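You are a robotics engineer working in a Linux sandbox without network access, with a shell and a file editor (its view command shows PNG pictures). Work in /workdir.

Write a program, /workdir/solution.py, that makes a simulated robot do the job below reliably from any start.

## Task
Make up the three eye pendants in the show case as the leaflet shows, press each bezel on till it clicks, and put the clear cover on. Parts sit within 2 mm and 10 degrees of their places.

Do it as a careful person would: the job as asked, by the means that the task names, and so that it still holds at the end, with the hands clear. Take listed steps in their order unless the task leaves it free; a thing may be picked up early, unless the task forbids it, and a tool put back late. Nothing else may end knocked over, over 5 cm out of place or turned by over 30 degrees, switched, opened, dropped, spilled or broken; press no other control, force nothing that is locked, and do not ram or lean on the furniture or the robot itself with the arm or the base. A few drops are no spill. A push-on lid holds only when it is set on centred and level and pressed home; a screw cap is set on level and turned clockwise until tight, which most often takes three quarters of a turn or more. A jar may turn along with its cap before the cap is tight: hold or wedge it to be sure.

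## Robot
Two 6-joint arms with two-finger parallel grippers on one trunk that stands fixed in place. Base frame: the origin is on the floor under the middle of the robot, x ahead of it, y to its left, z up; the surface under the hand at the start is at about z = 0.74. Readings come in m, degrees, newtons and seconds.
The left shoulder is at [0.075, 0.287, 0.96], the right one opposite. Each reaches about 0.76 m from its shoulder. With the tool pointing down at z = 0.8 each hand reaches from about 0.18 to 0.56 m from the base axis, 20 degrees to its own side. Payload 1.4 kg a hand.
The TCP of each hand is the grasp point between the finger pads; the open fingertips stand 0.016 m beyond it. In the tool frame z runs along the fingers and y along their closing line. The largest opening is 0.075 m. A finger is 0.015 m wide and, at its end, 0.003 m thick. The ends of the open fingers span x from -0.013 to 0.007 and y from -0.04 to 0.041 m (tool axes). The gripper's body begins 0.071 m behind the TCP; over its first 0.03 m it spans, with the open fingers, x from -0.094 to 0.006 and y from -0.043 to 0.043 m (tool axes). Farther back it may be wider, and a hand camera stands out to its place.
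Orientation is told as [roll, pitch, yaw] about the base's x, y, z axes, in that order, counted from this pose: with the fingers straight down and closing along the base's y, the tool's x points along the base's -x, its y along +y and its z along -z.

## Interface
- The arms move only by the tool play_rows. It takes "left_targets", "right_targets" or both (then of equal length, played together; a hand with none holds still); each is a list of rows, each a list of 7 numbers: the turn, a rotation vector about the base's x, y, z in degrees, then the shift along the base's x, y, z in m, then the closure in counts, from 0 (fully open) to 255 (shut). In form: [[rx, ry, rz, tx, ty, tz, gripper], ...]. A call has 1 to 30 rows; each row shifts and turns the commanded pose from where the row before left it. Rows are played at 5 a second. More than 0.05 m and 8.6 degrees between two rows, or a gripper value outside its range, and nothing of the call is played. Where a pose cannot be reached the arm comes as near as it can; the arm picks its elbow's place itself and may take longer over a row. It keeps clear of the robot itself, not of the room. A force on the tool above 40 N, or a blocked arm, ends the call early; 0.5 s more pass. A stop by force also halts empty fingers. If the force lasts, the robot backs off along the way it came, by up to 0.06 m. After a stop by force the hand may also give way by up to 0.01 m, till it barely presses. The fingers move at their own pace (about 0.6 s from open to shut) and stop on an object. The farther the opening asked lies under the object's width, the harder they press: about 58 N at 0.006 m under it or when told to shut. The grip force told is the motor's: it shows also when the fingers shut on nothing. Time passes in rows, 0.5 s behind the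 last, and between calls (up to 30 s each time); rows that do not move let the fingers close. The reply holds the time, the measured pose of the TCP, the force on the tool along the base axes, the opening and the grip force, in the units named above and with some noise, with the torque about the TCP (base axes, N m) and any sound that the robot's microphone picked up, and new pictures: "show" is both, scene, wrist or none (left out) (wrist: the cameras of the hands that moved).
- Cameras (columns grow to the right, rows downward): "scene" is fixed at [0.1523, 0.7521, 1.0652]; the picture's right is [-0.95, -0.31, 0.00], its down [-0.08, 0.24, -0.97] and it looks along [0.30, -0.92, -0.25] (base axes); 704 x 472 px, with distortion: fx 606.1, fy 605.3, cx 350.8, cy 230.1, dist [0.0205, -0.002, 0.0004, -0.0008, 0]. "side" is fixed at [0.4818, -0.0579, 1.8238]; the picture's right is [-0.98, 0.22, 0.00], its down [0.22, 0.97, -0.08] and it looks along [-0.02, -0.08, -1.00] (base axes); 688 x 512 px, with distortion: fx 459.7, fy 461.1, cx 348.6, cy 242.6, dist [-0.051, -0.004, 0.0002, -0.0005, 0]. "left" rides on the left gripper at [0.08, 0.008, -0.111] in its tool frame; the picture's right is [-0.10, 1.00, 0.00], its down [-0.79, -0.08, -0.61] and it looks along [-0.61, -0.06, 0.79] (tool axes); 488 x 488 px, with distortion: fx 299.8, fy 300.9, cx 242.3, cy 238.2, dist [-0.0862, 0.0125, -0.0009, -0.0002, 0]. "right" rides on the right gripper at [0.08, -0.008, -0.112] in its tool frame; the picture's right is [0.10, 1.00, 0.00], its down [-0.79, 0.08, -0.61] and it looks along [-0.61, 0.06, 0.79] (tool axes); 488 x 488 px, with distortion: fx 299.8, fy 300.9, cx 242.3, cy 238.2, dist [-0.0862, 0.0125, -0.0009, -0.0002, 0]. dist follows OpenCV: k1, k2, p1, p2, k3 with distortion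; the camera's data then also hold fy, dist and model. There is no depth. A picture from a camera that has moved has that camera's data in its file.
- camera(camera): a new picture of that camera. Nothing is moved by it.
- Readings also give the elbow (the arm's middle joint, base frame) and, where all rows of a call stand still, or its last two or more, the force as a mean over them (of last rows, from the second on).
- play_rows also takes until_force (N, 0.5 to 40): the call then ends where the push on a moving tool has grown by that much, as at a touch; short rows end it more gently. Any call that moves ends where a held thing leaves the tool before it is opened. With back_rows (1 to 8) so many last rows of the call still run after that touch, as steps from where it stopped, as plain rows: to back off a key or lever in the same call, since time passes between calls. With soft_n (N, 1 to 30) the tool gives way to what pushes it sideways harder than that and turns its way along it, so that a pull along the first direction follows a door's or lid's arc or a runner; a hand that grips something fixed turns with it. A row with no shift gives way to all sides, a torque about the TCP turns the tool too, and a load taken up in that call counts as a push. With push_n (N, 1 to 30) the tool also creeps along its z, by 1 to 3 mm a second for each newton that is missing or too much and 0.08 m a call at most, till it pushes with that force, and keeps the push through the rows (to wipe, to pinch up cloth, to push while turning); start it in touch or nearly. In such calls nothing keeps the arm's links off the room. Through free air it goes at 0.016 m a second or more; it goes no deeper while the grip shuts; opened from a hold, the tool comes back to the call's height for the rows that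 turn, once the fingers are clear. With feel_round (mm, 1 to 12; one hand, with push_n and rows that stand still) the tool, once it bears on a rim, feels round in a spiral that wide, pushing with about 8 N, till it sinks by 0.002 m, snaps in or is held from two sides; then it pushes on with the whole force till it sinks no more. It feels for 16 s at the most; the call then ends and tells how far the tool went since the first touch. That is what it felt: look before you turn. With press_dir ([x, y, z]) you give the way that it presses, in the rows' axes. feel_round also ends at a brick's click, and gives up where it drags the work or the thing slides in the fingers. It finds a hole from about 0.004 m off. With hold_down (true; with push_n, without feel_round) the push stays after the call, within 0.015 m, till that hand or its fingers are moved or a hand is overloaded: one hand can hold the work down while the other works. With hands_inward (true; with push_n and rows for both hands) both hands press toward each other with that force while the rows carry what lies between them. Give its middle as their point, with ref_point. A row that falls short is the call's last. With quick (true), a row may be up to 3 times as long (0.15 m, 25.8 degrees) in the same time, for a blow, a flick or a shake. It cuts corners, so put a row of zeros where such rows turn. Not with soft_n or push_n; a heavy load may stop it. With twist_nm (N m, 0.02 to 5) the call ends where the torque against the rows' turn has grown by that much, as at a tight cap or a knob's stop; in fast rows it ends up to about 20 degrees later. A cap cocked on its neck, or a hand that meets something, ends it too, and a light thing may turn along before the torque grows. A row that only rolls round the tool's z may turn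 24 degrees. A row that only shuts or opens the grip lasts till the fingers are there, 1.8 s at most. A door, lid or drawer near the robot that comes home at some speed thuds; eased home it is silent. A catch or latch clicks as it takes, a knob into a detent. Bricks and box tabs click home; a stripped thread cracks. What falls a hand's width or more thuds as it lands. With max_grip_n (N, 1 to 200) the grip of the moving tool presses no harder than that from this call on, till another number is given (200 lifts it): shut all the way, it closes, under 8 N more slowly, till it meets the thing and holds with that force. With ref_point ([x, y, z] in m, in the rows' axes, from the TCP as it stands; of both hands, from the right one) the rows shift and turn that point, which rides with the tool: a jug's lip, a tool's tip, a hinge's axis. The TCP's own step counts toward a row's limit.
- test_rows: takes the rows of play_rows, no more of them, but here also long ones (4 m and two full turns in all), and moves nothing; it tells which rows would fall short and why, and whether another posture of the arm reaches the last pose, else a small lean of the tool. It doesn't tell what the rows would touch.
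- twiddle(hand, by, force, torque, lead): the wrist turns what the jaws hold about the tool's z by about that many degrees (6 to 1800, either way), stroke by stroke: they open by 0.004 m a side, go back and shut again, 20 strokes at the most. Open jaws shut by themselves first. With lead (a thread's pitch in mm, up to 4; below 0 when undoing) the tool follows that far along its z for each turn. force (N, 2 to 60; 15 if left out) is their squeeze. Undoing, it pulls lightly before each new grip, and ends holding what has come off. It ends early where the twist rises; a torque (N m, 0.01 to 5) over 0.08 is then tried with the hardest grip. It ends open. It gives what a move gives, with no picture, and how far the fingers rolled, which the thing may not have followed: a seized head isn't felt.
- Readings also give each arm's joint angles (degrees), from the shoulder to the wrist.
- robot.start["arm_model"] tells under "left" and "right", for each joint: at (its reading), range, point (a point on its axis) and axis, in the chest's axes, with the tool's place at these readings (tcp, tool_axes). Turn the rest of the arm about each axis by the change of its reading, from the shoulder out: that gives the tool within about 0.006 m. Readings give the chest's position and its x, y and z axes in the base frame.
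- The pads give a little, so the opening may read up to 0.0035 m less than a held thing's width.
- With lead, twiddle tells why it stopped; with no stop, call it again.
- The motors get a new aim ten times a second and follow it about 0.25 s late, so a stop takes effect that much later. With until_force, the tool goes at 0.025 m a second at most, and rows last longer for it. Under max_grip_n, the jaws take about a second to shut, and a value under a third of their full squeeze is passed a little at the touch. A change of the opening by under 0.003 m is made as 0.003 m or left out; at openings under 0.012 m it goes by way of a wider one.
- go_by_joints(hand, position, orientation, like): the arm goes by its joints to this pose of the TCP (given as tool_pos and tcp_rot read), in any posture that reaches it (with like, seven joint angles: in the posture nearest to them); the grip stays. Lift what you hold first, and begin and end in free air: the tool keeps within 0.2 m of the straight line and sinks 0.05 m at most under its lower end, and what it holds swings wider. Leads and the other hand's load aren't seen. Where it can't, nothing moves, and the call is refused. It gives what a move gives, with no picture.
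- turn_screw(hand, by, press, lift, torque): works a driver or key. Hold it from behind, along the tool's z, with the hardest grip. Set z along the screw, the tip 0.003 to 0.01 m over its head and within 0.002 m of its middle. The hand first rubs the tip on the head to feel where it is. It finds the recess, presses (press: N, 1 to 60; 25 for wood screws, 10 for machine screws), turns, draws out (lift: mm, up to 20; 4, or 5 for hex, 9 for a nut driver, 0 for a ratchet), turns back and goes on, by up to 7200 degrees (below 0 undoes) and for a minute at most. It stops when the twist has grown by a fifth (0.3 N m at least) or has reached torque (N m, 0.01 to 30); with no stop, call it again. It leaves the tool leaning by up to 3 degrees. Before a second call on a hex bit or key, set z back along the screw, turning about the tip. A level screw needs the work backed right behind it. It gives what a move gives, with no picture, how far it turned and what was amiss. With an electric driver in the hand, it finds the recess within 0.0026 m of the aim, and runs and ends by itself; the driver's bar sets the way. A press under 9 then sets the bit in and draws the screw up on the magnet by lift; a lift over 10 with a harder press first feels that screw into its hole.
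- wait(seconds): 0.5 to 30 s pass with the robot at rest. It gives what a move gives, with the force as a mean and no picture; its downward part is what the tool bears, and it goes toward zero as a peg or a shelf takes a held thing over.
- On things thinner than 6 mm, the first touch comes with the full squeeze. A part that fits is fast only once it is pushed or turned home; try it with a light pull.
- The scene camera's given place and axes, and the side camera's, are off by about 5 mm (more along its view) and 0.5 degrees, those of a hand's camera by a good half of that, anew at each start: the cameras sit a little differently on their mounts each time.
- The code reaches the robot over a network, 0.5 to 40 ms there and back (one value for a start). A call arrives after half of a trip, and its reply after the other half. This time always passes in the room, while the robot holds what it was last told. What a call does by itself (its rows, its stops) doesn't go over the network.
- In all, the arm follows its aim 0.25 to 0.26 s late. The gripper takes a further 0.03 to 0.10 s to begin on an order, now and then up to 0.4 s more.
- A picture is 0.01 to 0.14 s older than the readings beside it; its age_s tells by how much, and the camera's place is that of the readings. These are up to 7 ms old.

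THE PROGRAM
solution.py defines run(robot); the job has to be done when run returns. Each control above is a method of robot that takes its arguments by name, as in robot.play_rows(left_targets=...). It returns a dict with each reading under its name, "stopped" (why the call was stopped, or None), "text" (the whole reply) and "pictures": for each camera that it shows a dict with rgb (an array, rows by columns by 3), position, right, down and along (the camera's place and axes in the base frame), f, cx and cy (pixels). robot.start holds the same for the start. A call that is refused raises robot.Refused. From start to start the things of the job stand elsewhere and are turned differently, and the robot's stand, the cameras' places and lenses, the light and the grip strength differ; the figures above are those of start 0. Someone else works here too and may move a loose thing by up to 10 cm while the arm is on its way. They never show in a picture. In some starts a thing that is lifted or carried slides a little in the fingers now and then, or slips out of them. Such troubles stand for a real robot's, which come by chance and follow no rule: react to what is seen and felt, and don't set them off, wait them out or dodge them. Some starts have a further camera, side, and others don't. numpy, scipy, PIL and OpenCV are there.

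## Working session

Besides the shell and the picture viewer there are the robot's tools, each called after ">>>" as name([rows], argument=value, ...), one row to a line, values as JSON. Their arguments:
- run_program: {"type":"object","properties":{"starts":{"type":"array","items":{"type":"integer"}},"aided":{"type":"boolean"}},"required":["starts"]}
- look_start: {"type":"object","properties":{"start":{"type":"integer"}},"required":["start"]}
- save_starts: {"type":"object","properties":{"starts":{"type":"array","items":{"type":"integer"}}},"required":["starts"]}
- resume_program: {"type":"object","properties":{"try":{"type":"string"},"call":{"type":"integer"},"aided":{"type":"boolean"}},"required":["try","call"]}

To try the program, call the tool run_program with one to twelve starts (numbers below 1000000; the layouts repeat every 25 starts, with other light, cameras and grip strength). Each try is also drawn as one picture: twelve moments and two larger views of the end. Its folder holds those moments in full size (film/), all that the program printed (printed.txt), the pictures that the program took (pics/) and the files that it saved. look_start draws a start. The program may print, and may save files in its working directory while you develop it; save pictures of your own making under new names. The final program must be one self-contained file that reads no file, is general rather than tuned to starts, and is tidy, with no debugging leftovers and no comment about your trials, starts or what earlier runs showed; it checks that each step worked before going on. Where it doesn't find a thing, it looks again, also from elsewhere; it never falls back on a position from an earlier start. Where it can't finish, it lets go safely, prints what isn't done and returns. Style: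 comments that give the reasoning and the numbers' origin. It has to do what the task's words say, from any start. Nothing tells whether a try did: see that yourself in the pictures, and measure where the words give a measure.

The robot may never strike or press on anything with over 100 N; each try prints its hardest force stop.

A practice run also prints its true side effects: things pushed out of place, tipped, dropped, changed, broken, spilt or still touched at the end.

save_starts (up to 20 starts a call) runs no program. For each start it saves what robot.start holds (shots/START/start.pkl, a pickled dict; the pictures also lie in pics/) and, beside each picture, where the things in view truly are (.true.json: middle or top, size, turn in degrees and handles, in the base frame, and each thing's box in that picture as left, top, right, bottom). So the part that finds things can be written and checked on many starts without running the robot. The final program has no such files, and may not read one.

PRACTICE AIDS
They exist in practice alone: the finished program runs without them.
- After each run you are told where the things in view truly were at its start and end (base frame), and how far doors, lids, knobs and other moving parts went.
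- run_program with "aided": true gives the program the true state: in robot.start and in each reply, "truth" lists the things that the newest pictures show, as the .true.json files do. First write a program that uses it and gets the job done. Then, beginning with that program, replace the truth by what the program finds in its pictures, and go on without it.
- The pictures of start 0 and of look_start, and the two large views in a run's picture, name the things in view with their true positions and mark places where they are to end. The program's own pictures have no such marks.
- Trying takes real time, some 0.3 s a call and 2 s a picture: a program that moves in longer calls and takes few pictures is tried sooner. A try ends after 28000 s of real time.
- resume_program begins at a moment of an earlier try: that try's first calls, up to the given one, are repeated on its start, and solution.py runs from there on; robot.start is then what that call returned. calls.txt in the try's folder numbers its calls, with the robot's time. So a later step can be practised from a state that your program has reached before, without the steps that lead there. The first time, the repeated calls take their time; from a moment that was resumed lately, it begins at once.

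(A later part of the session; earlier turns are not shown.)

```bash
cd /workdir; cat src/f_plan.py; cat src/a_base.py
```

```text
# ---------------------------------------------------------------- planning a move

YAWS, LEANS = np.arange(0, 360, 10) * DEG, np.arange(5, 56, 5) * DEG
# Places where a part may be put down between two moves: both arms reach the middle ones.
SPOTS = np.array([(x, y, TABLE) for x in np.arange(0.30, 0.57, 0.0375) for y in np.arange(-0.44, 0.45, 0.04)])
# The jaws come down this much wider than what they take.
ROOM = 14 * MM


def grip_pose(yaw, lean, point):
    """Tool pose with the fingertips level with this point, and the pads' middles just above it."""
    axes = hand_axes(yaw, lean)
    ahead = (4 * MM * np.cos(1.2 * np.asarray(lean)) ** 2)[..., None] * level(yaw)
    return frame(axes, point - ahead - axes @ TIP)


def postures(rig, arm, poses):
    """Joint readings for a stack of tool poses, and which of them the arm can take."""
    exact = solve_joints(arm.side, poses)
    q = exact - rig.error(arm, arm.q)
    camera, wrist = [poses[..., 0, :3] @ point + poses[..., 0, 3] for point in ([0.09, 0, -0.111], -LINKS[5])]
    least, greatest = span(poses)
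    # The limits for the camera, the wrist and the elbow are where test_rows finds the trunk too near.
    return q, (in_range(q) & (exact[..., 2] > LOWEST[2]) & (least > arm.lane[0]) & (greatest < arm.lane[1])
               & (camera > 0.198) & (wrist > 0.205) & (q[..., 2] < 156 * DEG))


def wall_foot(view):
    """How clearly the view shows the foot of a wall on the right, and its y.

    It is a dark line with the bluer table on the robot's side.
    """
    step, size, middle = 2 * MM, 200, -0.57
    pixels = view.from_above(frame(origin=(0.45, middle, TABLE)), (size, size), step)
    colour, shown = np.log(np.maximum(view.sample(pixels), 0.01)), view.shows(pixels)
    light, blueness, shown = colour.mean(-1), colour[..., 2] - colour[..., 0], shown[:, :-12] & shown[:, 12:]
    line = np.minimum(light[:, :-12], light[:, 12:]) - light[:, 6:-6] + blueness[:, 12:] - blueness[:, :-12]
    line = np.ma.median(np.ma.masked_where(~shown, line), 0).filled(0) * (shown.sum(0) > 30)
    return line.max(), middle + (line.argmax() + 6 - size // 2) * step


def view_posture(rig, arm, point, swing=0, lean=0, clearance=0.08):
    """A posture that shows the point clear of the fingers, from close by and about this swing and lean."""
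    swings, leans, distances = [grid.ravel() for grid in np.meshgrid(
        np.arange(-60, 61, 10) * DEG, np.arange(-15, 51, 5) * DEG, np.arange(0.16, 0.5, 0.02))]
    axes = hand_axes(heading(point - SHOULDER * [1, arm.side, 1]) + swings, leans)
    # 16 degrees off the tool's z is half way between the fingertips and the picture's edge.
    in_tool = rig.mount(arm)[:3, 3] + np.outer(distances, turn(Y, -16 * DEG) @ Z)
    poses = frame(axes, point - np.einsum("nij,nj->ni", axes, in_tool))
    able = postures(rig, arm, poses)[1] & (poses[:, 2, 3] > TABLE + TIP[2] + clearance)
    cost = ((swings - swing) / (20 * DEG)) ** 2 + ((leans - lean) / (10 * DEG)) ** 2 + 40 * distances
    if not able.any():
        raise Trouble(f"the {arm.name} camera cannot get a look there")
    return np.clip(rig.joints(arm, poses[np.argmin(np.where(able, cost, np.inf))]), LOWEST, HIGHEST)


class Planner:
    """Chooses grips by what the arms reach and what stands on the table."""
    STEP, SHAPE, PLANE = 3 * MM, (280, 520), frame(origin=(0.5, 0, TABLE + 3 * MM))

    def __init__(self, rig, arms, parts):
        self.rig, self.arms, self.parts = rig, arms, parts
        self.bare = np.zeros(self.SHAPE, bool)      # where bare table has been seen
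        self.failures = []                          # (arm, point, yaw, lean) of grips that went wrong
        self.heights = self.clutter = None

    def cells(self, points):
        at = np.round((points[..., :2] - self.PLANE[:2, 3]) / self.STEP).astype(int) + np.array(self.SHAPE) // 2
        return np.clip(at, 0, np.array(self.SHAPE) - 1)

    def patch(self, points):
        """The cells under the hull of these points."""
        hull = cv2.convexHull(np.int32(self.cells(points)[:, ::-1]))
        return cv2.fillConvexPoly(np.zeros(self.SHAPE, np.uint8), hull, 1) > 0

    def see(self, view, round_part=None):
        """Add the bare table that a view shows. Round the given part it overrules earlier views."""
        pixels = view.from_above(self.PLANE, self.SHAPE, self.STEP)
        if round_part:
            self.bare &= ~(self.patch(round_part.pose[:3, 3] + 0.06 * level(ROUND)) & view.shows(pixels))
        self.bare |= view.share(pixels, view.has["table"]) > 0.6

    def draw(self, handled):
        """Map the heights of everything but the handled part and what lies beneath it in its seat."""
        self.clutter = cv2.morphologyEx(np.uint8(~self.bare), cv2.MORPH_OPEN, np.ones((2, 2))) > 0
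        margin, case = 3 * MM, self.rig.case
        things = [carry(case, box_corners(BASE_HALF + margin, 0, BASE_TOP - MM)),
                  carry(case, box_corners(PAD_HALF + margin, 0, PAD_TOP))]
        for part in self.parts:
            pose = case @ part.home if part.seated else part.pose
            if pose is None or part.seated and (part.home[0, 3] == handled.home[0, 3] or handled.kind == "cover"):
                continue
            if part is handled:
                self.clutter &= ~self.patch(carry(pose, part.shape(6 * MM)))
                if part.kind == "back":
                    self.clutter &= ~self.patch(carry(pose, LUG + 9 * MM * level(ROUND)))
                if part.kind == "cover":
                    self.clutter &= ~self.patch(carry(pose, box_corners(COVER_HALF, 0, 0)))
                continue
            things.append(carry(pose, part.shape(margin)))
            if part.kind == "cover":
                things.append(carry(pose, box_corners(COVER_HALF + 2 * margin, 0, COVER_TOP)))
        # What is not known is at least as high as the drying board.
        self.heights = self.clutter * 8 * MM
        for points in things:
            self.heights = np.maximum(self.heights, self.patch(points) * (points[:, 2].max() - TABLE))

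    def costs(self, arm, points, opening):
        """For each point, yaw and lean, the cost of setting the fingertips there; infinite if it can't be."""
        yaws, leans = np.meshgrid(YAWS, LEANS, indexing="ij")
        points = np.reshape(points, (-1, 1, 1, 3))
        poses = grip_pose(yaws, leans, points)
        q, able = postures(self.rig, arm, poses)
        elbow, pitch, tilt, roll = np.moveaxis(q[..., 2:], -1, 0) / DEG
        # A stretched elbow and a leaning hand are less exact; the limits leave room to correct.
        cost = ((np.maximum(0, 65 - elbow) / 20) ** 2 + (np.maximum(0, 42 - elbow) / 5) ** 2
                + (leans / (30 * DEG)) ** 2 + (roll / 80) ** 2 + (tilt / 30) ** 2)
        able &= (np.abs(roll) < 100) & (pitch < 76)
        outline = hand_outline(opening)
        hand = np.einsum("nij,pj->npi", poses[able][:, :3, :3], outline) + poses[able][:, None, :3, 3]
        rows, columns = np.moveaxis(self.cells(hand), -1, 0)
        above = hand[..., 2] - TABLE - 0.04 * norm(outline - TIP * [1, 0, 1], axis=1) * (outline[:, 2] < 0.01)
        depth = np.maximum(self.heights[rows, columns] - above - 0.1 * MM, 0) / MM
        fingers = outline[:, 0] < 0.01
        # A fingertip that lands on something does no harm and is noticed; the camera must touch nothing.
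        # Unknown things may be as high as the clay horns, 40 mm.
        cost[able] += (np.minimum(3 * depth.max(1), 9) + 4 * (depth > 0).sum(1) ** 0.5
                       + np.where(depth[:, ~fingers].any(1), np.inf, 0)
                       + 3 * (self.clutter[rows, columns] & (above < 0.045))[:, ~fingers].any(1))
        for other, point, yaw, lean in self.failures:
            if other is arm:
                near = norm(points[..., :2] - point[:2], axis=-1) < 0.025
                cost += 6 * near * np.exp(-(wrap(yaws - yaw) / (30 * DEG)) ** 2 - ((leans - lean) / (20 * DEG)) ** 2)
        return np.where(able, cost, np.inf)

    def touch(self, part, point, opening, busy, own=0):
        """The best (arm, yaw, lean) to touch a part in the case. Changing from the busy arm costs a little."""
        self.draw(part)
        costs = np.array([self.costs(arm, point, opening)[0] + own + 0.7 * (arm is not busy) for arm in self.arms])
        arm, yaw, lean = np.unravel_index(costs.argmin(), costs.shape)
        if not np.isfinite(costs.min()):
            raise Trouble(f"no arm reaches the {part.name} in the case")
        return self.arms[arm], YAWS[yaw], LEANS[lean]

    def grip_costs(self, part, facing):
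        """What the part itself adds, for each yaw and lean, while its x has this heading."""
        cost = np.zeros((len(YAWS), len(LEANS)))
        if part.kind == "back":         # a finger must not meet the lug
            cost[np.abs(np.sin(YAWS - facing)) < np.sin(42 * DEG)] = np.inf
        if part.kind == "eye":          # a finger that leans much gets less of the low rim
            cost += np.maximum(0, LEANS / DEG - 30) / 5
        return cost

    def room(self, part):
        """For each spot and heading of the part, whether the table is free there."""
        footprint = (square(0.1, 0.01) * (*(COVER_HALF + 0.012) / 0.1, 0) if part.kind == "cover"
                     else np.vstack([level(ROUND) * radius for radius in (0.008, 0.018, 0.028, 0.038)]))
        rows, columns = np.moveaxis(self.cells(SPOTS[:, None, None] + footprint @ turn(Z, YAWS).mT), -1, 0)
        return ~self.heights[rows, columns].any(-1) & (SPOTS[:, 1:2] > self.arms[1].lane[0] + 0.1)

    def move(self, part, seat):
        """The next move that takes the part toward this seat, or just to a free spot if seat is None.

        It gives (arm, yaw at the pick, lean, yaw at the end, spot or None for the seat), or None if no
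        hand can take the part. The hand keeps its lean, so that the part stays level, and turns about
        the upright. Where one move doesn't do, the first leaves the part where a second will.
        """
        self.draw(part)
        count, opening, facing = len(YAWS), 2 * part.radius + ROOM, heading(part.pose[:3, 0])
        ahead = (np.arange(count)[:, None] + np.arange(count)) % count      # [turn, yaw] -> yaw after it
        own = self.grip_costs(part, facing)
        if part.perched:        # close along the line that it is tilted about
            own += (30 * (level(YAWS + np.pi / 2) @ part.pose[:3, 2]) ** 2 * 4)[:, None]
        height = max(part.grip_point[2] + 2 * MM, TABLE) if part.perched else TABLE + part.grip_height
        picks = [self.costs(arm, (*part.grip_point[:2], height), opening)[0] + own for arm in self.arms]
        turns, total = np.zeros(count), np.full(1, np.inf)
        if seat is not None:
            period = {"back": 2 * np.pi, "cover": np.pi}.get(part.kind, 10 * DEG)
            turns[np.abs(wrap(YAWS - heading(seat[:3, 0]) + facing, period)) > 5.01 * DEG] = np.inf
            ends = [self.costs(arm, carry(seat, part.grip_height * Z), opening - 4 * MM)[0] for arm in self.arms]
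            if part.kind == "cover":        # a camera that skims the cover's top cannot tell its heading
                ends = [end + np.maximum(0, LEANS / DEG - 30) / 2 for end in ends]
            total = np.array([pick + end[ahead] + turns[:, None, None] for pick, end in zip(picks, ends)])
            if part.perched:
                total[:] = np.inf
        best = total.min()
        if best > 7:
            room = np.roll(self.room(part), -round(facing / YAWS[1]), 1)      # [spot, turn]
            spots, room = SPOTS[room.any(1)], room[room.any(1)]
            stops = [self.costs(arm, spots + part.grip_height * Z, opening) for arm in self.arms]
            later = np.zeros(room.shape)
            if seat is not None:
                for first in range(count):
                    rest = np.nonzero(np.isfinite(np.roll(turns, -first)))[0]
                    end = [end[ahead[rest]].min(0) + self.grip_costs(part, facing + YAWS[first]) for end in ends]
                    later[:, first] = np.min([(stop + e).min((1, 2)) for stop, e in zip(stops, end)], 0)
            # Where no second move would do, a third may; it has most choice from the table's middle.
            later = np.minimum(later, 40 + 30 * norm(spots[:, :2] - (0.4, 0), axis=1)[:, None])
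            later += np.where(room, 3 + 3 * norm(spots - part.pose[:3, 3], axis=1)[:, None], np.inf)
            staged = np.array([np.float32(pick) + np.float32(stop)[:, ahead] + np.float32(later)[..., None, None]
                               for pick, stop in zip(picks, stops)])
            if staged.size and staged.min() < best:
                arm, spot, change, yaw, lean = np.unravel_index(staged.argmin(), staged.shape)
                dbg("   plan", best, "staged", staged.min(), "pick", picks[arm][yaw, lean], "later", later[spot, change])  #DBG
                return self.arms[arm], YAWS[yaw], LEANS[lean], YAWS[ahead[change, yaw]], spots[spot]
        if not np.isfinite(best):
            return None
        arm, change, yaw, lean = np.unravel_index(total.argmin(), total.shape)
        dbg("   plan", best, "pick", picks[arm][yaw, lean])  #DBG
        return self.arms[arm], YAWS[yaw], LEANS[lean], YAWS[ahead[change, yaw]], None

    def refuge(self, arm, part, lean, facing):
        """The best (yaw, spot) to put a held part down. facing is its heading for a yaw of 0."""
        self.draw(part)
        room = np.roll(self.room(part), -round(facing / YAWS[1]), 1)
        costs = self.costs(arm, SPOTS + part.grip_height * Z, 2 * part.radius + ROOM)[..., np.abs(LEANS - lean).argmin()]
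        costs = np.where(room, costs + 10 * norm(SPOTS - self.rig.tool(arm)[:3, 3], axis=1)[:, None], np.inf)
        if not np.isfinite(costs.min()):
            raise Trouble(f"there is no free spot for the {part.name}")
        spot, yaw = np.unravel_index(costs.argmin(), costs.shape)
        return YAWS[yaw], SPOTS[spot]

    def stretch(self, part):
        """For a part beyond every grip: (arm, tool pose, pull) to draw it nearer with the shut fingers.

        Rolled on its side the hand can lean much farther before its camera meets the table.
        """
        self.draw(part)
        arm = min(self.arms, key=lambda arm: norm(part.pose[:3, 3] - SHOULDER * [1, arm.side, 1]))
        out = heading(part.pose[:3, 3] - SHOULDER * [1, arm.side, 1])
        pulls = -0.075 * level(out + np.array([0, 20, -20, 40, -40]) * DEG)
        track = part.shape(4 * MM) + part.pose[:3, 3]
        pull = min(pulls, key=lambda pull: (self.heights[self.patch(np.vstack([track, track + pull]))] > 0).sum() // 20)
        swings, leans, rolls = [grid.ravel() * DEG for grid in np.meshgrid(
            np.arange(-20, 21, 10), np.arange(20, 66, 2.5), np.arange(-90, 91, 15))]
        axes = hand_axes(out + swings, leans) @ turn(Z, rolls)
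        top = part.pose[:3, 3] + (COVER_TOP if part.kind == "cover" else 6 * MM) * Z
        # On a bezel or an eye the tips hook in a little beyond the middle; on the cover they stay short of the knob.
        poses = frame(axes, top + level(out) * (-0.02 if part.kind == "cover" else 3 * MM) - axes @ (TIP[2] * Z))
        outline = np.vstack([hand_outline(0), box_corners((0.05, 0.043), -0.101, -0.071) - 0.044 * X])
        outline = outline[outline[:, 2] < -0.015]
        clearance = np.inf
        for share in (0, 0.5, 1):
            hand = np.einsum("nij,pj->npi", axes, outline) + poses[:, None, :3, 3] + share * pull
            rows, columns = np.moveaxis(self.cells(hand), -1, 0)
            clearance = np.minimum(clearance, (hand[..., 2] - TABLE - self.heights[rows, columns]).min(1))
        q, able = postures(self.rig, arm, poses)
        merit = np.minimum(clearance, 0.02) / MM + np.minimum(q[:, 2] / DEG, 45) - np.abs(rolls) / DEG / 30
        merit[~able | (clearance < 3 * MM)] = -np.inf
        if not np.isfinite(merit.max()):
            raise Trouble(f"the {part.name} is out of reach")
        dbg("   stretch", *(np.array([swings, leans, rolls])[:, merit.argmax()] / DEG), clearance[merit.argmax()] * 1e3, q[merit.argmax()] / DEG)  #DBG
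        return arm, poses[merit.argmax()], pull
"""Make up three eye pendants in the show case and put its cover on."""
import functools

import cv2
import numpy as np
from scipy import ndimage
from scipy.spatial.transform import Rotation

MM, DEG = 0.001, np.pi / 180
TABLE = 0.74
X, Y, Z = np.eye(3)


class Trouble(Exception):
    """A step did not come off; the message says what was seen or felt."""


class Lost(Trouble):
    """A thing was looked for from all round, in vain."""


# ---------------------------------------------------------------- geometry

def turn(axis, angle):
    """Rotation matrix about a unit axis; a stack of them for an array of angles."""
    cross = np.cross(np.eye(3), axis)
    angle = np.asarray(angle, float)[..., None, None]
    return np.eye(3) + np.sin(angle) * cross + (1 - np.cos(angle)) * (cross @ cross)


def frame(axes=np.eye(3), origin=(0, 0, 0)):
    """A 4 x 4 pose, or a stack of poses."""
    axes, origin = np.asarray(axes), np.asarray(origin)
    pose = np.zeros(np.broadcast_shapes(axes.shape[:-2], origin.shape[:-1]) + (4, 4))
    pose[..., :3, :3], pose[..., :3, 3], pose[..., 3, 3] = axes, origin, 1
    return pose


def small(twist):
    """The pose that turns by twist[:3] and shifts by twist[3:]."""
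    return frame(cv2.Rodrigues(np.array(twist[:3], float))[0], twist[3:])


def twist_of(pose):
    return np.r_[Rotation.from_matrix(pose[:3, :3]).as_rotvec(), pose[:3, 3]]


def carry(pose, points):
    return np.asarray(points) @ pose[:3, :3].T + pose[:3, 3]


def wrap(angle, period=2 * np.pi):
    return (angle + period / 2) % period - period / 2


def heading(vector):
    return np.arctan2(vector[..., 1], vector[..., 0])


def level(angle):
    """The level unit vector with this heading."""
    return np.stack([np.cos(angle), np.sin(angle), np.zeros_like(angle)], -1)


def hand_axes(yaw, lean):
    """Tool axes with a level closing line and the fingers leaning out along the heading yaw."""
    return turn(Z, yaw) @ turn(Y, np.pi - np.asarray(lean))


inv, norm = np.linalg.inv, np.linalg.norm

# ---------------------------------------------------------------- the arm's links

# Link lengths and ranges are those of robot.start["arm_model"].
SHOULDER = np.array([0.06, 0.3, 0.9598])
JOINT_AXES = [Z, Y, Y, Y, X, Z]
LINKS = np.array([[0.02, 0, 0], [0, 0, 0.264], [-0.0602, 0, 0.245], [0, 0, 0.074],
                  [0, 0, 0], [0.044, 0, 0.1662]])
# The ranges are cut short by the few degrees that friction and a press add to a motor's aim.
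LOWEST = np.array([-100, -30, 27, -78, -75, -110]) * DEG
HIGHEST = np.array([100, 110, 165, 82, 75, 110]) * DEG


def link_frames(side, q):
    """The frame behind each of the six joints, and the tool's."""
    axes, origin, frames = np.eye(3), SHOULDER * [1, side, 1], []
    for axis, angle, link in zip(JOINT_AXES, q, LINKS):
        axes = axes @ turn(axis, angle)
        frames.append(frame(axes, origin))
        origin = origin + axes @ link
    return frames + [frame(axes, origin)]


def tool_pose(side, q):
    return link_frames(side, q)[-1]


def jacobian(side, q, point=(0, 0, 0)):
    """Turn and shift of a point of the tool for a unit turn of each joint (base axes)."""
    *frames, tool = link_frames(side, q)
    axes = np.array([f[:3, :3] @ axis for f, axis in zip(frames, JOINT_AXES)])
    levers = carry(tool, point) - np.array([f[:3, 3] for f in frames])
    return np.vstack([axes.T, np.cross(axes, levers).T])


def solve_joints(side, pose):
    """Joint angles for a tool pose or a stack of them.

    A pose too far away gives the nearest one, with the elbow just outside its range.
    """
    axes = pose[..., :3, :3]
    wrist = pose[..., :3, 3] - axes @ LINKS[5] - SHOULDER * [1, side, 1]
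    swing = heading(wrist)
    axes = turn(Z, -swing) @ axes
    tilt = -np.arcsin(np.clip(axes[..., 1, 2], -1, 1))
    pitch = np.arctan2(axes[..., 0, 2], axes[..., 2, 2]) % (2 * np.pi)
    roll = heading((turn(X, -tilt) @ turn(Y, -pitch) @ axes)[..., 0])
    out = norm(wrist[..., :2], axis=-1) - LINKS[0, 0] - LINKS[3, 2] * np.sin(pitch)
    up = wrist[..., 2] - LINKS[3, 2] * np.cos(pitch)
    upper, fore = LINKS[1, 2], norm(LINKS[2])
    cosine = (out**2 + up**2 - upper**2 - fore**2) / (2 * upper * fore)
    bend = np.arccos(np.clip(cosine, -1, np.cos(13 * DEG)))
    lift = np.arctan2(out, up) - np.arctan2(fore * np.sin(bend), upper + fore * np.cos(bend))
    elbow = bend + np.arctan2(-LINKS[2, 0], LINKS[2, 2])
    return np.stack([swing, lift, elbow, pitch - lift - elbow, tilt, roll], -1)


def in_range(q):
    return ((q >= LOWEST) & (q <= HIGHEST)).all(-1)
```

```bash
cd /workdir; cat src/b_arm.py; cat src/d_case.py
```

```text
# ---------------------------------------------------------------- moving an arm

# A joint comes to rest short of its aim by about this much, whichever way it went.
FRICTION = np.array([0.35, 0.9, 0.45, 0.4, 0.42, 0.45]) * DEG
# Torque for a radian between aim and joint, from pressing the fingertips on the table.
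STIFFNESS = np.array([80, 76, 80, 19, 15, 12.])
WIDEST = 0.075
# The fingertips' corner on the camera's side (tool frame): their lowest point when they lean out.
TIP = np.array([0.006, 0, 0.016])


def hand_outline(opening):
    """Points on the outside of the fingers, the gripper's body and the camera (tool frame)."""
    points = []
    for up in np.array([0, 4, 9, 16, 25, 36, 50, 67]) * MM:
        # A finger is a wedge: 10 mm by 3 mm at its end, and wider on the side away from the camera.
        for x in np.linspace(TIP[0], -0.004 - 0.95 * up - 6 * up**2, 3 + int(up / 0.012)):
            for y in (opening / 2, opening / 2 + 0.003 + 0.3 * up):
                points += [(x, y, TIP[2] - up), (x, -y, TIP[2] - up)]
    for x, z in ((0.097, -0.098), (0.111, -0.116), (0.063, -0.124)):
        points += [(x, y, z) for y in (-0.03, -0.01, 0.01, 0.03)]
    return np.array(points)


def span(poses):
    """The least and the greatest y of the wrist, the gripper's body and the camera, each taken as a ball."""
    middles, radii = np.array([-LINKS[5], (-0.044, 0, -0.1), (0.095, 0, -0.112)]), [0.07, 0.066, 0.035]
    across = poses[..., 1, :3] @ middles.T + poses[..., 1, 3:]
    return (across - radii).min(-1), (across + radii).max(-1)


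class Arm:
    """One arm, steered joint by joint.

    Friction holds each joint anywhere within a band round its aim. So the aims are kept as joint
    angles, each is set beyond its goal by the friction, and the rows are worked out from them.
    """

    def __init__(self, robot, name):
        self.robot, self.name = robot, name
        self.side = 1 if name == "left" else -1
        self.closure = 0
        self.read(robot.start)
        self.aim = self.q.copy()
        self.sag = np.zeros(6)      # middle of the friction band, learnt from each move's end
        # The hand's range of y. It ends 3 cm short of the other, parked hand, and on the right at a wall,
        # which is taken to be close by till pictures tell more.
        self.lane = [-0.22, np.inf] if self.side > 0 else [-0.39, 0.22]
        self.snaps = 0              # how many the microphone has heard
        self.true_pose = lambda q: tool_pose(self.side, q)      # the Rig puts a better one here

    def read(self, reply):
        """Take in a reply. Joint angles and tool pose are both rounded; together they are finer."""
        def told(what):
            return np.array(reply[f"{self.name}_{what}"], float)

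        mirror = np.where([1, 0, 0, 0, 1, 1], -self.side, 1)
        q = (np.delete(told("joint angles"), 2) - [0, 0, 0, 0, 90, 0]) * DEG * mirror
        axes = Rotation.from_euler("xyz", told("tcp_rot"), degrees=True).as_matrix() @ turn(Y, np.pi)
        own = tool_pose(self.side, q)
        miss = np.r_[twist_of(frame(axes) @ inv(own))[:3], told("tool_pos") - own[:3, 3]]
        weight = 1 / np.repeat([0.06 * DEG, 0.1 * MM, 0.035 * DEG], [3, 3, 6])
        system = np.vstack([jacobian(self.side, q), np.eye(6)]) * weight[:, None]
        self.q = q + np.linalg.lstsq(system, np.r_[miss, np.zeros(6)] * weight, rcond=None)[0]
        self.force, self.moment = told("wrist_force"), told("moment")
        self.opening, self.squeeze = float(told("gripper_width")), float(told("grasp_force"))

    def rows_to(self, aim):
        """Rows that take the aim there on a straight line in joint space, within a row's limits."""
        for count in range(1, 200):
            poses = [tool_pose(self.side, q) for q in np.linspace(self.aim, aim, count + 1)]
            rows = np.array([[*twist_of(b @ inv(a))[:3] / DEG, *(b - a)[:3, 3], self.closure]
                             for a, b in zip(poses, poses[1:])])
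            if norm(rows[:, :3], axis=1).max() < 8 and norm(rows[:, 3:6], axis=1).max() < 0.04:
                break
        self.aim = np.array(aim)
        return rows.tolist()

    def play(self, aims, **options):
        rows = [row for aim in aims for row in self.rows_to(aim)]
        for first in range(0, len(rows), 30):
            reply = self.robot.play_rows(**{f"{self.name}_targets": rows[first:first + 30]}, **options)
            self.read(reply)
            self.snaps += any(word in str(reply.get("heard")) for word in ("snap", "click"))
            if reply["stopped"] or "out of reach" in reply["text"]:
                # The rest of the rows is lost, so the aim is taken from what the motors bear.
                load = jacobian(self.side, self.q).T @ np.r_[self.moment, self.force]
                self.aim, self.sag = self.q - load / STIFFNESS, np.zeros(6)
                raise Trouble(f"the {self.name} arm was stopped: {reply['stopped'] or 'out of reach'}")

    def follow(self, path, learn=0.6):
        """Go through these joint angles, and rest in the middle of the friction band.

        This share of the miss at the end corrects the band's middle; it is 0 where the hand touches something.
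        """
        path = np.array([self.q, *path])
        way = np.clip(np.diff(path, axis=0) / (0.3 * DEG), -1, 1)
        aims = path[1:] + self.sag + way * FRICTION
        self.play([*aims, aims[-1], path[-1] + self.sag])
        self.sag += learn * np.clip(path[-1] - self.q, -DEG, DEG) * np.abs(way[-1])

    def raised(self, q, height):
        """The posture with the tool this much higher, or the nearest that the joints allow."""
        return self.shifted(q, height * Z)

    def shifted(self, q, shift):
        pose = frame(origin=shift) @ tool_pose(self.side, q)
        return np.clip(solve_joints(self.side, pose), LOWEST, HIGHEST)

    def lowest(self, q):
        return carry(self.true_pose(q), hand_outline(self.opening))[:, 2].min()

    def drawn_in(self, q):
        """The posture with the fingertips near enough to swing clear of the leaflets at the back."""
        out = (carry(self.true_pose(q), TIP) - SHOULDER * [1, self.side, 1]) * [1, 1, 0]
        return self.shifted(q, out * min(0, 0.58 / norm(out) - 1))

    def upward(self, q, floor):
        """A path straight up from a posture till all of the hand is above the floor."""
        short = floor - self.lowest(q)
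        steps = int(np.ceil(short / 0.02))
        return [self.raised(q, short * (k + 1) / steps) for k in range(steps)]

    def travel(self, goal, floor=TABLE + 0.075):
        """Up, across and down to a posture. The default floor clears the cover's knob by 2 cm."""
        up, down = self.upward(self.q, floor), self.upward(goal, floor)
        corners = [(up or [self.q])[-1], (down or [goal])[-1]]
        if abs(goal[0] - self.q[0]) > 8 * DEG:
            corners[1:1] = map(self.drawn_in, corners)
        across = [q for a, b in zip(corners, corners[1:]) if np.abs(b - a).max() > 1e-6
                  for q in np.linspace(a, b, int(np.abs(b - a).max() / (6 * DEG)) + 2)[1:]]
        for q in across[:-1]:
            while self.lowest(q) < floor - 0.008:
                q[1] -= 0.5 * DEG
            while span(self.true_pose(q))[0] < self.lane[0] - 0.004:
                q[0] += 0.5 * DEG
        path = [*up, *across, *down[-2::-1]]
        self.follow(path + [goal] if down or not path else path)

    def rise(self, height):
        """Straight up, slowly at first."""
        self.follow([self.raised(self.q, share * height) for share in (0.2, 0.5, 1)])

    def posture(self, bearing, reach, height, lean):
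        """Joint angles with the tool this far out; a positive bearing is toward the other arm."""
        yaw = -self.side * bearing
        origin = SHOULDER * [1, self.side, 0] + reach * level(yaw) + height * Z
        return np.clip(solve_joints(self.side, frame(hand_axes(yaw, lean), origin)), LOWEST, HIGHEST)

    def park(self):
        """Out of the other arm's way."""
        self.travel(self.posture(0, 0.26, 0.97, 0))

    def lever(self, q):
        """How far the fingertips sink for a radian of the shoulder joint."""
        return -jacobian(self.side, q, TIP)[5, 1]

    def sink(self, depth):
        """Lower the hand by the shoulder joint alone: the others stick, and so add no scatter."""
        aim = self.aim.copy()
        aim[1] = self.q[1] + self.sag[1] + FRICTION[1] + depth / self.lever(self.q)
        self.play([*np.linspace(self.aim, aim, 4)[1:], aim])

    def tip_height(self):
        return carry(self.true_pose(self.q), TIP)[2]

    def land(self, depth):
        """Sink by about this much and on till the fingertips rest on something."""
        self.sink(depth + 2 * MM)
        for _ in range(4):
            before = self.tip_height()
            self.sink(5 * MM)
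            if before - self.tip_height() < 1.2 * MM:
                return
        raise Trouble("the fingers found nothing to rest on")

    def push(self, force, point=TIP, rows=3):
        """Bear on something with this force at this point of the tool; no force relaxes the arm."""
        wind = jacobian(self.side, self.q, point)[3:].T @ force / STIFFNESS
        aim = self.q + self.sag + wind + np.clip(wind, -FRICTION, FRICTION)
        self.play([*np.linspace(self.aim, aim, rows + 1)[1:], aim])

    def grip(self, opening, force=None):
        self.closure = int(round(np.clip(255 * (1 - opening / WIDEST), 0, 255)))
        self.play([self.aim], **({"max_grip_n": force} if force else {}))


# ---------------------------------------------------------------- the case

# Measured in pictures: a wooden base, a red pad on it, and on that three brass rings with a gap.
BASE_HALF, BASE_TOP = np.array([96, 43]) * MM, 17.3 * MM
PAD_HALF, PAD_TOP = np.array([87, 32.8]) * MM, 26 * MM
RING_TOP = 30 * MM
RING = np.array([(24.6, 26), (24.6, 30), (20.7, 30), (20, 29.2), (20, 26)]) * MM
SEATS = np.array([(x, -3, 26) for x in (-56.5, 0, 56.5)]) * MM


def case_edges(view, pose):
    """The case's edges for Fit, with colour weights suited to this picture."""
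    # Red less a multiple of green is high on the pad and low on brass, whether lit or shaded.
    spokes = SEATS[:, None, None] + 4 * MM * Z + (level(np.linspace(120, 420, 30) * DEG)[:, None]
                                                   * np.linspace(16, 29, 14)[:, None] * MM)
    pixels = view.pixels(carry(inv(view.pose) @ pose, spokes.reshape(90, 14, 3)))
    colours = view.sample(pixels)
    green = colours[..., 1] * (view.shows(pixels) & (colours[..., 0] > 1.2 * colours[..., 2]))
    brass = colours[np.arange(90), green.argmax(1)][green.max(1) >= np.percentile(green.max(1), 60)]
    ratio = np.clip(np.median(brass[:, 0] / (brass[:, 1] + 0.01)), 0.9, 1.6)
    into_pad, out_of_pad, onto_table = np.array([(0.6, -ratio, 0), (-0.45, ratio, 0), (0, 0, 0.5)])

    def edges(eye):
        parts = []
        for seat in SEATS * [1, 1, 0]:
            for side in (1, -1):
                points, lines = outline(RING, np.linspace(118, 422, 40) * DEG, eye - seat, side)
                parts.append((points + seat, lines, np.tile(side * into_pad, (len(points), 1))))
        for half, low, high, colour in ((PAD_HALF, BASE_TOP, PAD_TOP, out_of_pad),
                                        (BASE_HALF, 0, BASE_TOP, onto_table)):
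            points, lines, out = box_sides(half, (24, 10))
            facing = ((eye - points) * out).sum(1) > 0
            points = points + np.outer(np.where(facing, low, high), Z)
            # The pad hides the base's far edges from a low eye; the base's foot is lost in its shadow.
            sight = points + (eye - points) * (PAD_TOP - BASE_TOP) / (eye[2] - BASE_TOP)
            keep = (half is PAD_HALF) | ~facing & (np.abs(sight[:, :2]) > PAD_HALF + 2 * MM).any(1)
            parts.append((points[keep], lines[keep], np.tile(colour, (keep.sum(), 1))))
        return [np.vstack(column) for column in zip(*parts)]

    return edges


def red_patches(view):
    """Pose and area of each large red patch, taken to lie at the height of the pad."""
    step, plane = 2 * MM, frame(origin=(*view.pose[:2, 3], TABLE + PAD_TOP))
    red = np.uint8(view.share(view.from_above(plane, (450, 450), step), view.has["red"]) > 0.5)
    red = cv2.morphologyEx(red, cv2.MORPH_CLOSE, np.ones((11, 11)))
    for contour in cv2.findContours(red, cv2.RETR_EXTERNAL, cv2.CHAIN_APPROX_NONE)[0]:
        if cv2.contourArea(contour) * step**2 > PAD_HALF.prod():
            (column, row), (wide, high), angle = cv2.minAreaRect(contour)
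            yaw = (90 if wide > high else 0) * DEG - angle * DEG
            yield plane @ frame(turn(Z, yaw), ((row - 225) * step, (column - 225) * step, -PAD_TOP))


def fit_case(view, pose, doubt, wide):
    """A good fit of the case, starting from this pose, or None."""
    for reaches in [(16, 12, 9, 7, 5)] * wide + [(5, 4, 3, 2, 2)]:
        contents = [carry(inv(view.pose) @ pose, shape) for shape in view.rig.contents]
        fit = Fit(view, case_edges(view, pose), pose, doubt, reaches, view.hand | view.covered(contents, 1))
        pose = fit.pose
    return fit if fit.share > 0.7 and fit.count > (110 if wide else 50) else None


def spot_case(views):
    """The best fit of the case in these views, with no idea of where it is: (view, fit) or None."""
    fits = [(view, fit_case(view, patch @ frame(turn(Z, flip)), spread(4 * DEG, 8 * DEG, 0.015, 0.01), True))
            for view in views for patch in red_patches(view) for flip in (0, np.pi)]
    return max(((view, fit) for view, fit in fits if fit and fit.pose[2, 2] > 0.95),
               key=lambda pair: pair[1].share ** 3 * pair[1].count, default=None)


def learn_case(view, fit):
    rig = view.rig
    noise = (inv(fit.info + 1e-6 * np.eye(6)) + spread(0.25 * DEG, 0.1 * DEG, 0.3 * MM, 0.3 * MM)
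             + rig.play(view.arm, view.q, fit.pose))
    measurement = (lambda: twist_of(inv(view.pose @ fit.seen) @ rig.case)), noise
    dbg("   case", fit.share, fit.count, "surprise", rig.surprise(*measurement), measurement[0]() * np.repeat([1 / DEG, 1e3], 3))  #DBG
    if rig.surprise(*measurement) > 5.5:
        rig.put_case(fit.pose)      # no error of the arm explains that: the case has been moved
    rig.learn(*measurement)


def follow_case(view):
    """Fit the case where it is thought to be, else anywhere in the view, and learn from that."""
    rig, expected = view.rig, inv(view.pose) @ view.rig.case
    slope = rig.slope(lambda: twist_of(inv(view.pose @ expected) @ rig.case))
    doubt = (slope @ rig.doubt @ slope.T + rig.play(view.arm, view.q, rig.case)
             + spread(0.2 * DEG, 0.2 * DEG, MM, 0.5 * MM))
    fit = fit_case(view, rig.case, doubt, False) or fit_case(view, rig.case, 9 * doubt, True)
    if not fit:
        _, fit = spot_case([view]) or (None, None)
    if fit:
        learn_case(view, fit)
    return fit
```

```bash
cd /workdir; cat src/c_view.py; cat dev_log.py build.py o.sh
```

```text
# ---------------------------------------------------------------- where the hands truly are

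class Rig:
    """Kalman filter for what the readings do not show, and for the place of the case.

    For each arm it holds the joints' zero errors, their give under the arm's own weight and the
    camera's shift on its mount. Pictures of the case and of the fingertips correct them.
    """
    ZERO, GIVE, MOUNT = slice(0, 6), slice(6, 12), slice(12, 18)
    # Sizes of these errors, from fitting them to some hundred pictures of the case.
    USUAL_GIVE = np.array([0, 0.07, 0, 0.55, 1.2, 0]) * DEG
    SPREAD = np.r_[np.array([0.8, 1.5, 1.4, 1.4, 1.9, 2.7, 0, 0.05, 0.1, 0.2, 0.9, 0]) * DEG,
                   [0.3 * DEG] * 3, [4 * MM] * 3]
    PLAY = 0.14 * DEG
    # Rough masses of the links behind joints 2 to 6, and their middles in the links' frames.
    MASSES = [(1.3, (0, 0, 0.13)), (1.0, (-0.03, 0, 0.12)), (0.45, (0, 0, 0.05)),
              (0.4, (0, 0, 0)), (0.7, (0.004, 0, 0.066))]

    def __init__(self, robot, arms):
        self.state = np.r_[np.tile(np.r_[np.zeros(6), self.USUAL_GIVE, np.zeros(6)], 2), np.zeros(3)]
        self.doubt = np.diag(np.r_[self.SPREAD, self.SPREAD, np.zeros(3)] ** 2)
        self.mounts = {}
        self.contents = []      # hulls of what lies in the case, in its frame
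        for arm in arms:
            arm.true_pose = functools.partial(self.tool, arm)
            picture = robot.start["pictures"][arm.name]
            axes = Rotation.from_matrix(np.array([picture[k] for k in ("right", "down", "along")]).T)
            self.mounts[arm] = inv(tool_pose(arm.side, arm.q)) @ frame(axes.as_matrix(), picture["position"])

    def own(self, arm):
        return self.state[:18] if arm.side > 0 else self.state[18:36]

    def error(self, arm, q):
        """How far each joint truly is from its reading."""
        frames = link_frames(arm.side, q)[:6]
        middles = np.array([carry(f, middle) for f, (_, middle) in zip(frames[1:], self.MASSES)])
        weights = np.outer([mass for mass, _ in self.MASSES], -9.81 * Z)
        moments = np.cumsum(np.cross(middles, weights)[::-1], 0)[::-1]
        moments -= np.cross([f[:3, 3] for f in frames[1:]], np.cumsum(weights[::-1], 0)[::-1])
        torque = np.r_[0, [m @ f[:3, :3] @ axis for m, f, axis in zip(moments, frames[1:], JOINT_AXES[1:])]]
        return self.own(arm)[self.ZERO] + self.own(arm)[self.GIVE] * torque

    def tool(self, arm, q=None):
        q = arm.q if q is None else q
        return tool_pose(arm.side, q + self.error(arm, q))

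    def joints(self, arm, pose):
        """The readings at which the tool truly has this pose."""
        q = solve_joints(arm.side, pose)
        return q - self.error(arm, q - self.error(arm, q))

    def mount(self, arm):
        return self.mounts[arm] @ small(self.own(arm)[self.MOUNT])

    def camera(self, arm, q):
        return self.tool(arm, q) @ self.mount(arm)

    @property
    def case(self):
        """The case's frame: on the table under its middle, x along it, the rings' gaps toward +y."""
        x, y, yaw = self.state[36:]
        return frame(turn(Z, yaw), (x, y, TABLE))

    def put_case(self, pose):
        """Start afresh on the case, at about this pose."""
        self.state[36:] = *pose[:2, 3], heading(pose[:3, 0])
        self.doubt[36:], self.doubt[:, 36:] = 0, 0
        self.loosen_case(0.05, 15 * DEG)

    def loosen_case(self, shift, twist):
        self.doubt[36:, 36:] += np.diag(np.square([shift, shift, twist]))

    def slope(self, miss):
        """Derivative of miss() by the state."""
        base, columns = miss(), []
        for k in range(len(self.state)):
            self.state[k] += 1e-6
            columns.append((miss() - base) / 1e-6)
            self.state[k] -= 1e-6
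        return np.array(columns).T

    def surprise(self, miss, noise):
        """How far a measurement lies from what is expected, in standard deviations."""
        slope, off = self.slope(miss), miss()
        return np.sqrt(off @ inv(slope @ self.doubt @ slope.T + noise) @ off)

    def learn(self, miss, noise):
        """Take in a measurement: miss() is zero but for noise of this covariance."""
        before = self.state.copy()
        for _ in range(2):
            slope = self.slope(miss)
            gain = self.doubt @ slope.T @ inv(slope @ self.doubt @ slope.T + noise)
            self.state = before - gain @ (miss() + slope @ (before - self.state))
        self.doubt -= gain @ slope @ self.doubt

    def touch(self, arm, height):
        """The fingertips rest on something at this height."""
        measurement = (lambda: np.array([arm.tip_height() - height])), np.eye(1) * (1.2 * MM) ** 2
        if self.surprise(*measurement) < 4:
            self.learn(*measurement)

    def play(self, arm, q, pose):
        """Covariance that the joints' play gives to a pose seen from the hand, in that pose's axes."""
        effect = np.kron(np.eye(2), pose[:3, :3].T) @ jacobian(
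            arm.side, q, (inv(self.tool(arm, q)) @ pose)[:3, 3])
        return effect @ effect.T * self.PLAY**2


# ---------------------------------------------------------------- pictures

TABLE_COLOUR = np.array([0.8, 0.9, 1.0], np.float32)


class View:
    """A picture of a hand's camera, scaled so that the blue-grey table has TABLE_COLOUR."""

    def __init__(self, rig, arm, picture):
        self.rig, self.arm, self.q, self.opening = rig, arm, arm.q.copy(), arm.opening
        self.focal = np.array([picture["f"], picture.get("fy", picture["f"])])
        self.centre = np.array([picture["cx"], picture["cy"]])
        self.dist = np.array(picture.get("dist", np.zeros(5)), float)
        rgb = picture["rgb"].astype(np.float32)
        self.size = np.array(rgb.shape[1::-1])
        self.hand = self.hand_mask()
        # The table is the bluest large thing in sight.
        colours = cv2.blur(rgb, (5, 5))[~self.hand][::7]
        colours = colours[colours[:, 2] > 0.5 * np.percentile(colours[:, 2], 90)]
        blueness = np.log((colours[:, 2] + 1) / (colours[:, 0] + 1))
        table = np.median(colours[blueness > np.percentile(blueness, 93) - 0.15], 0)
        self.image = rgb * (TABLE_COLOUR / np.maximum(table, 1))
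        # Colour limits lie round the colours measured in many lights.
        red, green, blue = np.moveaxis(np.maximum(cv2.GaussianBlur(self.image, None, 0.6), 0.004), -1, 0)
        blueness = np.log(blue / red)
        around = cv2.medianBlur(np.uint8(np.clip(blueness + 0.5, 0, 1)[::4, ::4] * 255), 41) / 255 - 0.5
        grey = (blueness > -0.3) & (red > 0.3)
        self.has = {
            "table": (blueness > -0.08) & (blueness < 0.6) & (green < 1.1 * blue) & (blue > 0.3),
            "red": (red > 2.4 * green + 0.02) & (red > 1.8 * blue),
            "gold": (green > 0.62 * red) & (green < 0.92 * red) & (blue < 0.36 * red) & (red > 0.2),
            "grey": grey,
            "silver": grey & (cv2.resize(around, rgb.shape[1::-1]) - blueness > 0.08),
            "black": (np.maximum(red, blue) < 0.25) & (red < 2 * blue + 0.03),
            "green": (green > 1.15 * red) & (green > 1.15 * blue) & (green > 0.1),
            "blue": (blue > 1.75 * red) & (blue > 0.2),
            "orange": (green > 0.35 * red) & (green < 0.76 * red) & (blue < 0.32 * red) & (red > 0.25)}

    @property
    def pose(self):
        return self.rig.camera(self.arm, self.q)

    def pixels(self, points):
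        """Pixels of points in the camera's frame."""
        flat = np.clip(points[..., :2] / np.maximum(points[..., 2:], 1e-3), -1.4, 1.4)
        x, y, r2 = flat[..., 0], flat[..., 1], (flat**2).sum(-1)
        k1, k2, p1, p2, k3 = self.dist
        bulge = 1 + r2 * (k1 + r2 * (k2 + r2 * k3))
        return np.stack([x * bulge + 2 * p1 * x * y + p2 * (r2 + 2 * x * x),
                         y * bulge + p1 * (r2 + 2 * y * y) + 2 * p2 * x * y], -1) * self.focal + self.centre

    def sample(self, pixels, image=None):
        return cv2.remap(self.image if image is None else image, np.float32(pixels), None,
                         cv2.INTER_CUBIC, borderMode=cv2.BORDER_REPLICATE)

    def share(self, pixels, mask):
        """A mask's value at these pixels, from 0 to 1; 0 where the picture does not show them."""
        return cv2.remap(np.float32(mask & ~self.hand), np.float32(pixels), None, cv2.INTER_LINEAR)

    def shows(self, pixels, hidden=None):
        """Whether these pixels are in the picture and not hidden (by the hand, if no mask is given)."""
        at = np.clip(np.round(pixels).astype(int), 0, self.size - 1)
        hidden = self.hand if hidden is None else hidden
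        return ((pixels > 2) & (pixels < self.size - 3)).all(-1) & ~hidden[at[..., 1], at[..., 0]]

    def covered(self, shapes, margin):
        """Mask of these convex shapes (each a set of points in the camera's frame), widened by pixels."""
        mask = np.zeros(self.size[::-1], np.uint8)
        for points in shapes:
            cv2.fillConvexPoly(mask, cv2.convexHull(np.round(self.pixels(points)).astype(np.int32)), 1)
        return cv2.dilate(mask, np.ones((2 * margin + 1,) * 2)) > 0

    def hand_mask(self):
        fingers = hand_outline(self.opening + 1e-4)
        fingers = fingers[fingers[:, 0] < 0.01]
        body = [(x, y, z) for x in (-0.094, 0.008) for y in (-0.075, 0.075) for z in (-0.052, -0.11)]
        shapes = (fingers[fingers[:, 1] < 0], fingers[fingers[:, 1] > 0], body)
        return self.covered([carry(inv(self.rig.mount(self.arm)), shape) for shape in shapes], 2)

    def from_above(self, plane, shape, step):
        """Pixels of a grid on this plane's x and y, with the plane's origin in its middle."""
        rows, columns = [(np.arange(count) - count // 2) * step for count in shape]
        seen = inv(self.pose) @ plane
        return np.float32(self.pixels(
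            seen[:3, 3] + rows[:, None, None] * seen[:3, 0] + columns[:, None] * seen[:3, 1]))

    def find_edges(self, pixels, normals, colours, reach):
        """The strongest edge within reach pixels of each point, across its line, and its strength.

        A row of colours weighs red, green and blue to something that rises along the normal;
        a row of zeros stands for any change.
        """
        steps = np.arange(-reach - 1.5, reach + 1.6, 0.5)
        line = pixels[:, None] + steps[:, None] * normals[:, None]
        beside = normals[:, None, ::-1] * [1, -1]
        profile = (self.sample(line - beside) + self.sample(line) + self.sample(line + beside)) / 3
        change, steps = profile[:, 4:] - profile[:, :-4], steps[2:-2]
        rise = np.where(colours.any(1)[:, None], (change * colours[:, None]).sum(-1), norm(change, axis=-1))
        peaks = (rise[:, 1:-1] >= rise[:, :-2]) & (rise[:, 1:-1] >= rise[:, 2:])
        best = np.argmax(peaks * rise[:, 1:-1] * np.exp(-0.7 * (steps[1:-1] / reach) ** 2), 1)
        each = np.arange(len(best))
        before, top, after = (rise[each, best + k] for k in range(3))
        finer = np.clip((before - after) / np.minimum(2 * (before - 2 * top + after), -1e-6), -1, 1)
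        return pixels + (steps[best + 1] + 0.5 * finer)[:, None] * normals, top * peaks[each, best]


class Fit:
    """A model's edges fitted to a view, starting from a pose (base frame) with this covariance.

    edges(eye) gives points, their lines' directions and colour weights in the model's frame, as seen
    from eye. The search narrows through reaches (pixels). Results: pose, info (inverse covariance
    from the picture alone), count of points in sight, and share of those that lie on an edge.
    """
    # Neighbouring points err alike, so each counts as less sure than its 0.25 pixel of scatter.
    NOISE = 1.0

    def __init__(self, view, edges, pose, doubt, reaches, hidden=None, faint=0.035):
        camera = view.pose
        start = seen = inv(camera) @ pose
        prior = inv(doubt + 1e-12 * np.eye(6))
        for reach in reaches:
            points, lines, colours = edges(inv(seen)[:3, 3])
            pixels = view.pixels(carry(seen, points))
            motion = (view.pixels(carry(seen, points + 1e-5 * np.eye(3)[:, None])) - pixels) / 1e-5
            along = np.einsum("kni,nk->ni", motion, lines)
            normals = along[:, ::-1] * [-1, 1] / (norm(along, axis=1)[:, None] + 1e-12)
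            hits, strength = view.find_edges(pixels, normals, colours, reach)
            sight = view.shows(pixels, hidden)
            used = sight & view.shows(hits, hidden) & (strength > faint)
            across = np.einsum("kni,ni->nk", motion, normals)
            slope = np.hstack([np.cross(points, across), across])
            miss = offset = ((hits - pixels) * normals).sum(1)
            strayed = prior @ twist_of(inv(start) @ seen)
            for _ in range(5):
                weight = used / (1 + (miss / (0.25 * reach)) ** 2) / self.NOISE**2
                self.info = slope.T @ (slope * weight[:, None])
                step = np.linalg.solve(self.info + prior, slope.T @ (weight * offset) - strayed)
                miss = offset - slope @ step
            seen = seen @ small(step)
        self.pose, self.seen = camera @ seen, seen
        self.count = sight.sum()
        self.share = (used & (np.abs(miss) < 0.8)).sum() / max(self.count, 1)
        self.trace = pixels, used, miss, sight  #DBG


def spread(tilt, twist, across, up):
    """Covariance of a pose whose z stands upright."""
    return np.diag(np.square([tilt, tilt, twist, across, across, up]))


def outline(circles, angles, eye, side):
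    """Points and directions of the outline that circles (radius, height) round z have from eye.

    side is 1 for the outline of a body and -1 for that of a hole through it.
    """
    circles, out = np.asarray(circles), level(angles)
    points = out[:, None] * circles[:, :1] + Z * circles[:, 1:]
    rays = points - eye
    best = np.argmax(side * np.arctan2((rays * out[:, None]).sum(-1), -rays[..., 2]), 1)
    return points[np.arange(len(angles)), best], level(angles + np.pi / 2)


def box_sides(half, counts):
    """Points along a level rectangle, their lines' directions and the outward normals."""
    parts = []
    for k, out in enumerate(level(np.arange(4) * np.pi / 2)):
        line = np.cross(Z, out)
        offsets = np.linspace(-1, 1, counts[1 - k % 2]) * (half[1 - k % 2] - 0.004)
        points = out * half[k % 2] + np.outer(offsets, line)
        parts.append(np.stack(np.broadcast_arrays(points, line, out)))
    return np.concatenate(parts, 1)


def box_corners(half, low, high):
    return np.array([(x * half[0], y * half[1], z) for x in (-1, 1) for y in (-1, 1) for z in (low, high)])


def find_fingertips(rig, arm, views):
    """Correct the camera's mount by the open fingertips, which are dark in every view."""
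    brightest = np.percentile([view.image.mean(2) for view in views], 70, axis=0).astype(np.float32)
    # The corner that shows stands 2.4 mm short of where the finger touches.
    tips = TIP - 2.4 * MM * Z + np.outer([-1, 1], Y) * (views[0].opening / 2 + 1.5 * MM)

    def expected():
        return views[0].pixels(carry(inv(rig.mount(arm)), tips))

    found = []
    for corner in expected() - 35:
        grid = np.stack(np.meshgrid(*np.arange(280)[None] / 4 + corner[:, None]), -1)
        patch = views[0].sample(grid, brightest)
        dark = patch < (np.percentile(patch, 2) + np.median(patch[:40])) / 2
        _, labels = cv2.connectedComponents(dark.astype(np.uint8))
        if not dark[-1].any():
            raise Trouble(f"the {arm.name} camera does not show the fingertips")
        rows, columns = np.nonzero(labels == np.argmax(np.bincount(labels[-1][dark[-1]])))
        found.append(corner + np.array([columns[rows < rows.min() + 10].mean(), rows.min()]) / 4)
    rig.learn(lambda: (expected() - found).ravel(), np.eye(4) * 0.3**2)
    for view in views:
        view.hand = view.hand_mask()




# ---- development only
import pickle, time
NOTES = []
class Logged:
    def __init__(s, robot):
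        s.robot, s.start, s.Refused, s.calls = robot, robot.start, robot.Refused, []
    def __getattr__(s, name):
        def call(**k):
            if len(s.calls) > 750 or sum(1 for n in NOTES if n[1][:1] == ('TROUBLE',)) > 7: raise RuntimeError('dev cap')
            r = getattr(s.robot, name)(**k)
            s.calls.append((name, k, {**r, 'pictures': {c: {a: b for a, b in p.items() if a != 'rgb'} for c, p in r.get('pictures', {}).items()}}))
            return r
        return call
def dbg(*a, **k):
    NOTES.append((len(ROBOT.calls) if ROBOT else 0, a, k))
    if a:
        with np.printoptions(precision=2, suppress=True, linewidth=200):
            print(len(ROBOT.calls) if ROBOT else 0, *[round(float(x), 2) if isinstance(x, (float, np.floating)) else x for x in a], file=OUT, flush=True)
ROBOT = None
OUT = None
_run = run
def run(robot):
    global ROBOT, OUT
    ROBOT = Logged(robot); OUT = open('out.txt', 'w'); t = time.process_time()
    try: _run(ROBOT)
    except Exception:
        import traceback; dbg('CRASH', traceback.format_exc()); print('CRASH', traceback.format_exc()[-100:])
    finally:
        dbg('cpu', time.process_time() - t)
        pickle.dump(dict(start={**robot.start, 'pictures': {c: {a: b for a, b in p.items() if a != 'rgb'} for c, p in robot.start['pictures'].items()}}, calls=ROBOT.calls, notes=NOTES), open('log.pkl', 'wb'))
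"""python build.py [final | extra.py ...]"""
import glob,sys,re
text=''.join(open(f).read().rstrip('\n')+'\n\n\n' for f in sorted(glob.glob('/workdir/src/[a-z]_*.py')))
if sys.argv[1:]==['final']:
    text=''.join(l for l in text.splitlines(True) if not l.rstrip().endswith('#DBG')).rstrip('\n')+'\n'
else:
    text+=''.join(open(f).read()+'\n' for f in sys.argv[1:])+open('/workdir/dev_log.py').read()
compile(text,'solution.py','exec'); open('/workdir/solution.py','w').write(text)
#!/bin/bash
# o.sh dir [pattern] : condensed log
grep -E "${2:-TROUBLE|CRASH|  move|check|press |drag|cpu|stretch}" $1/out.txt | sed -E 's/ +/ /g; s/the commanded pose is now the measured one//' | cut -c1-${3:-150}
```

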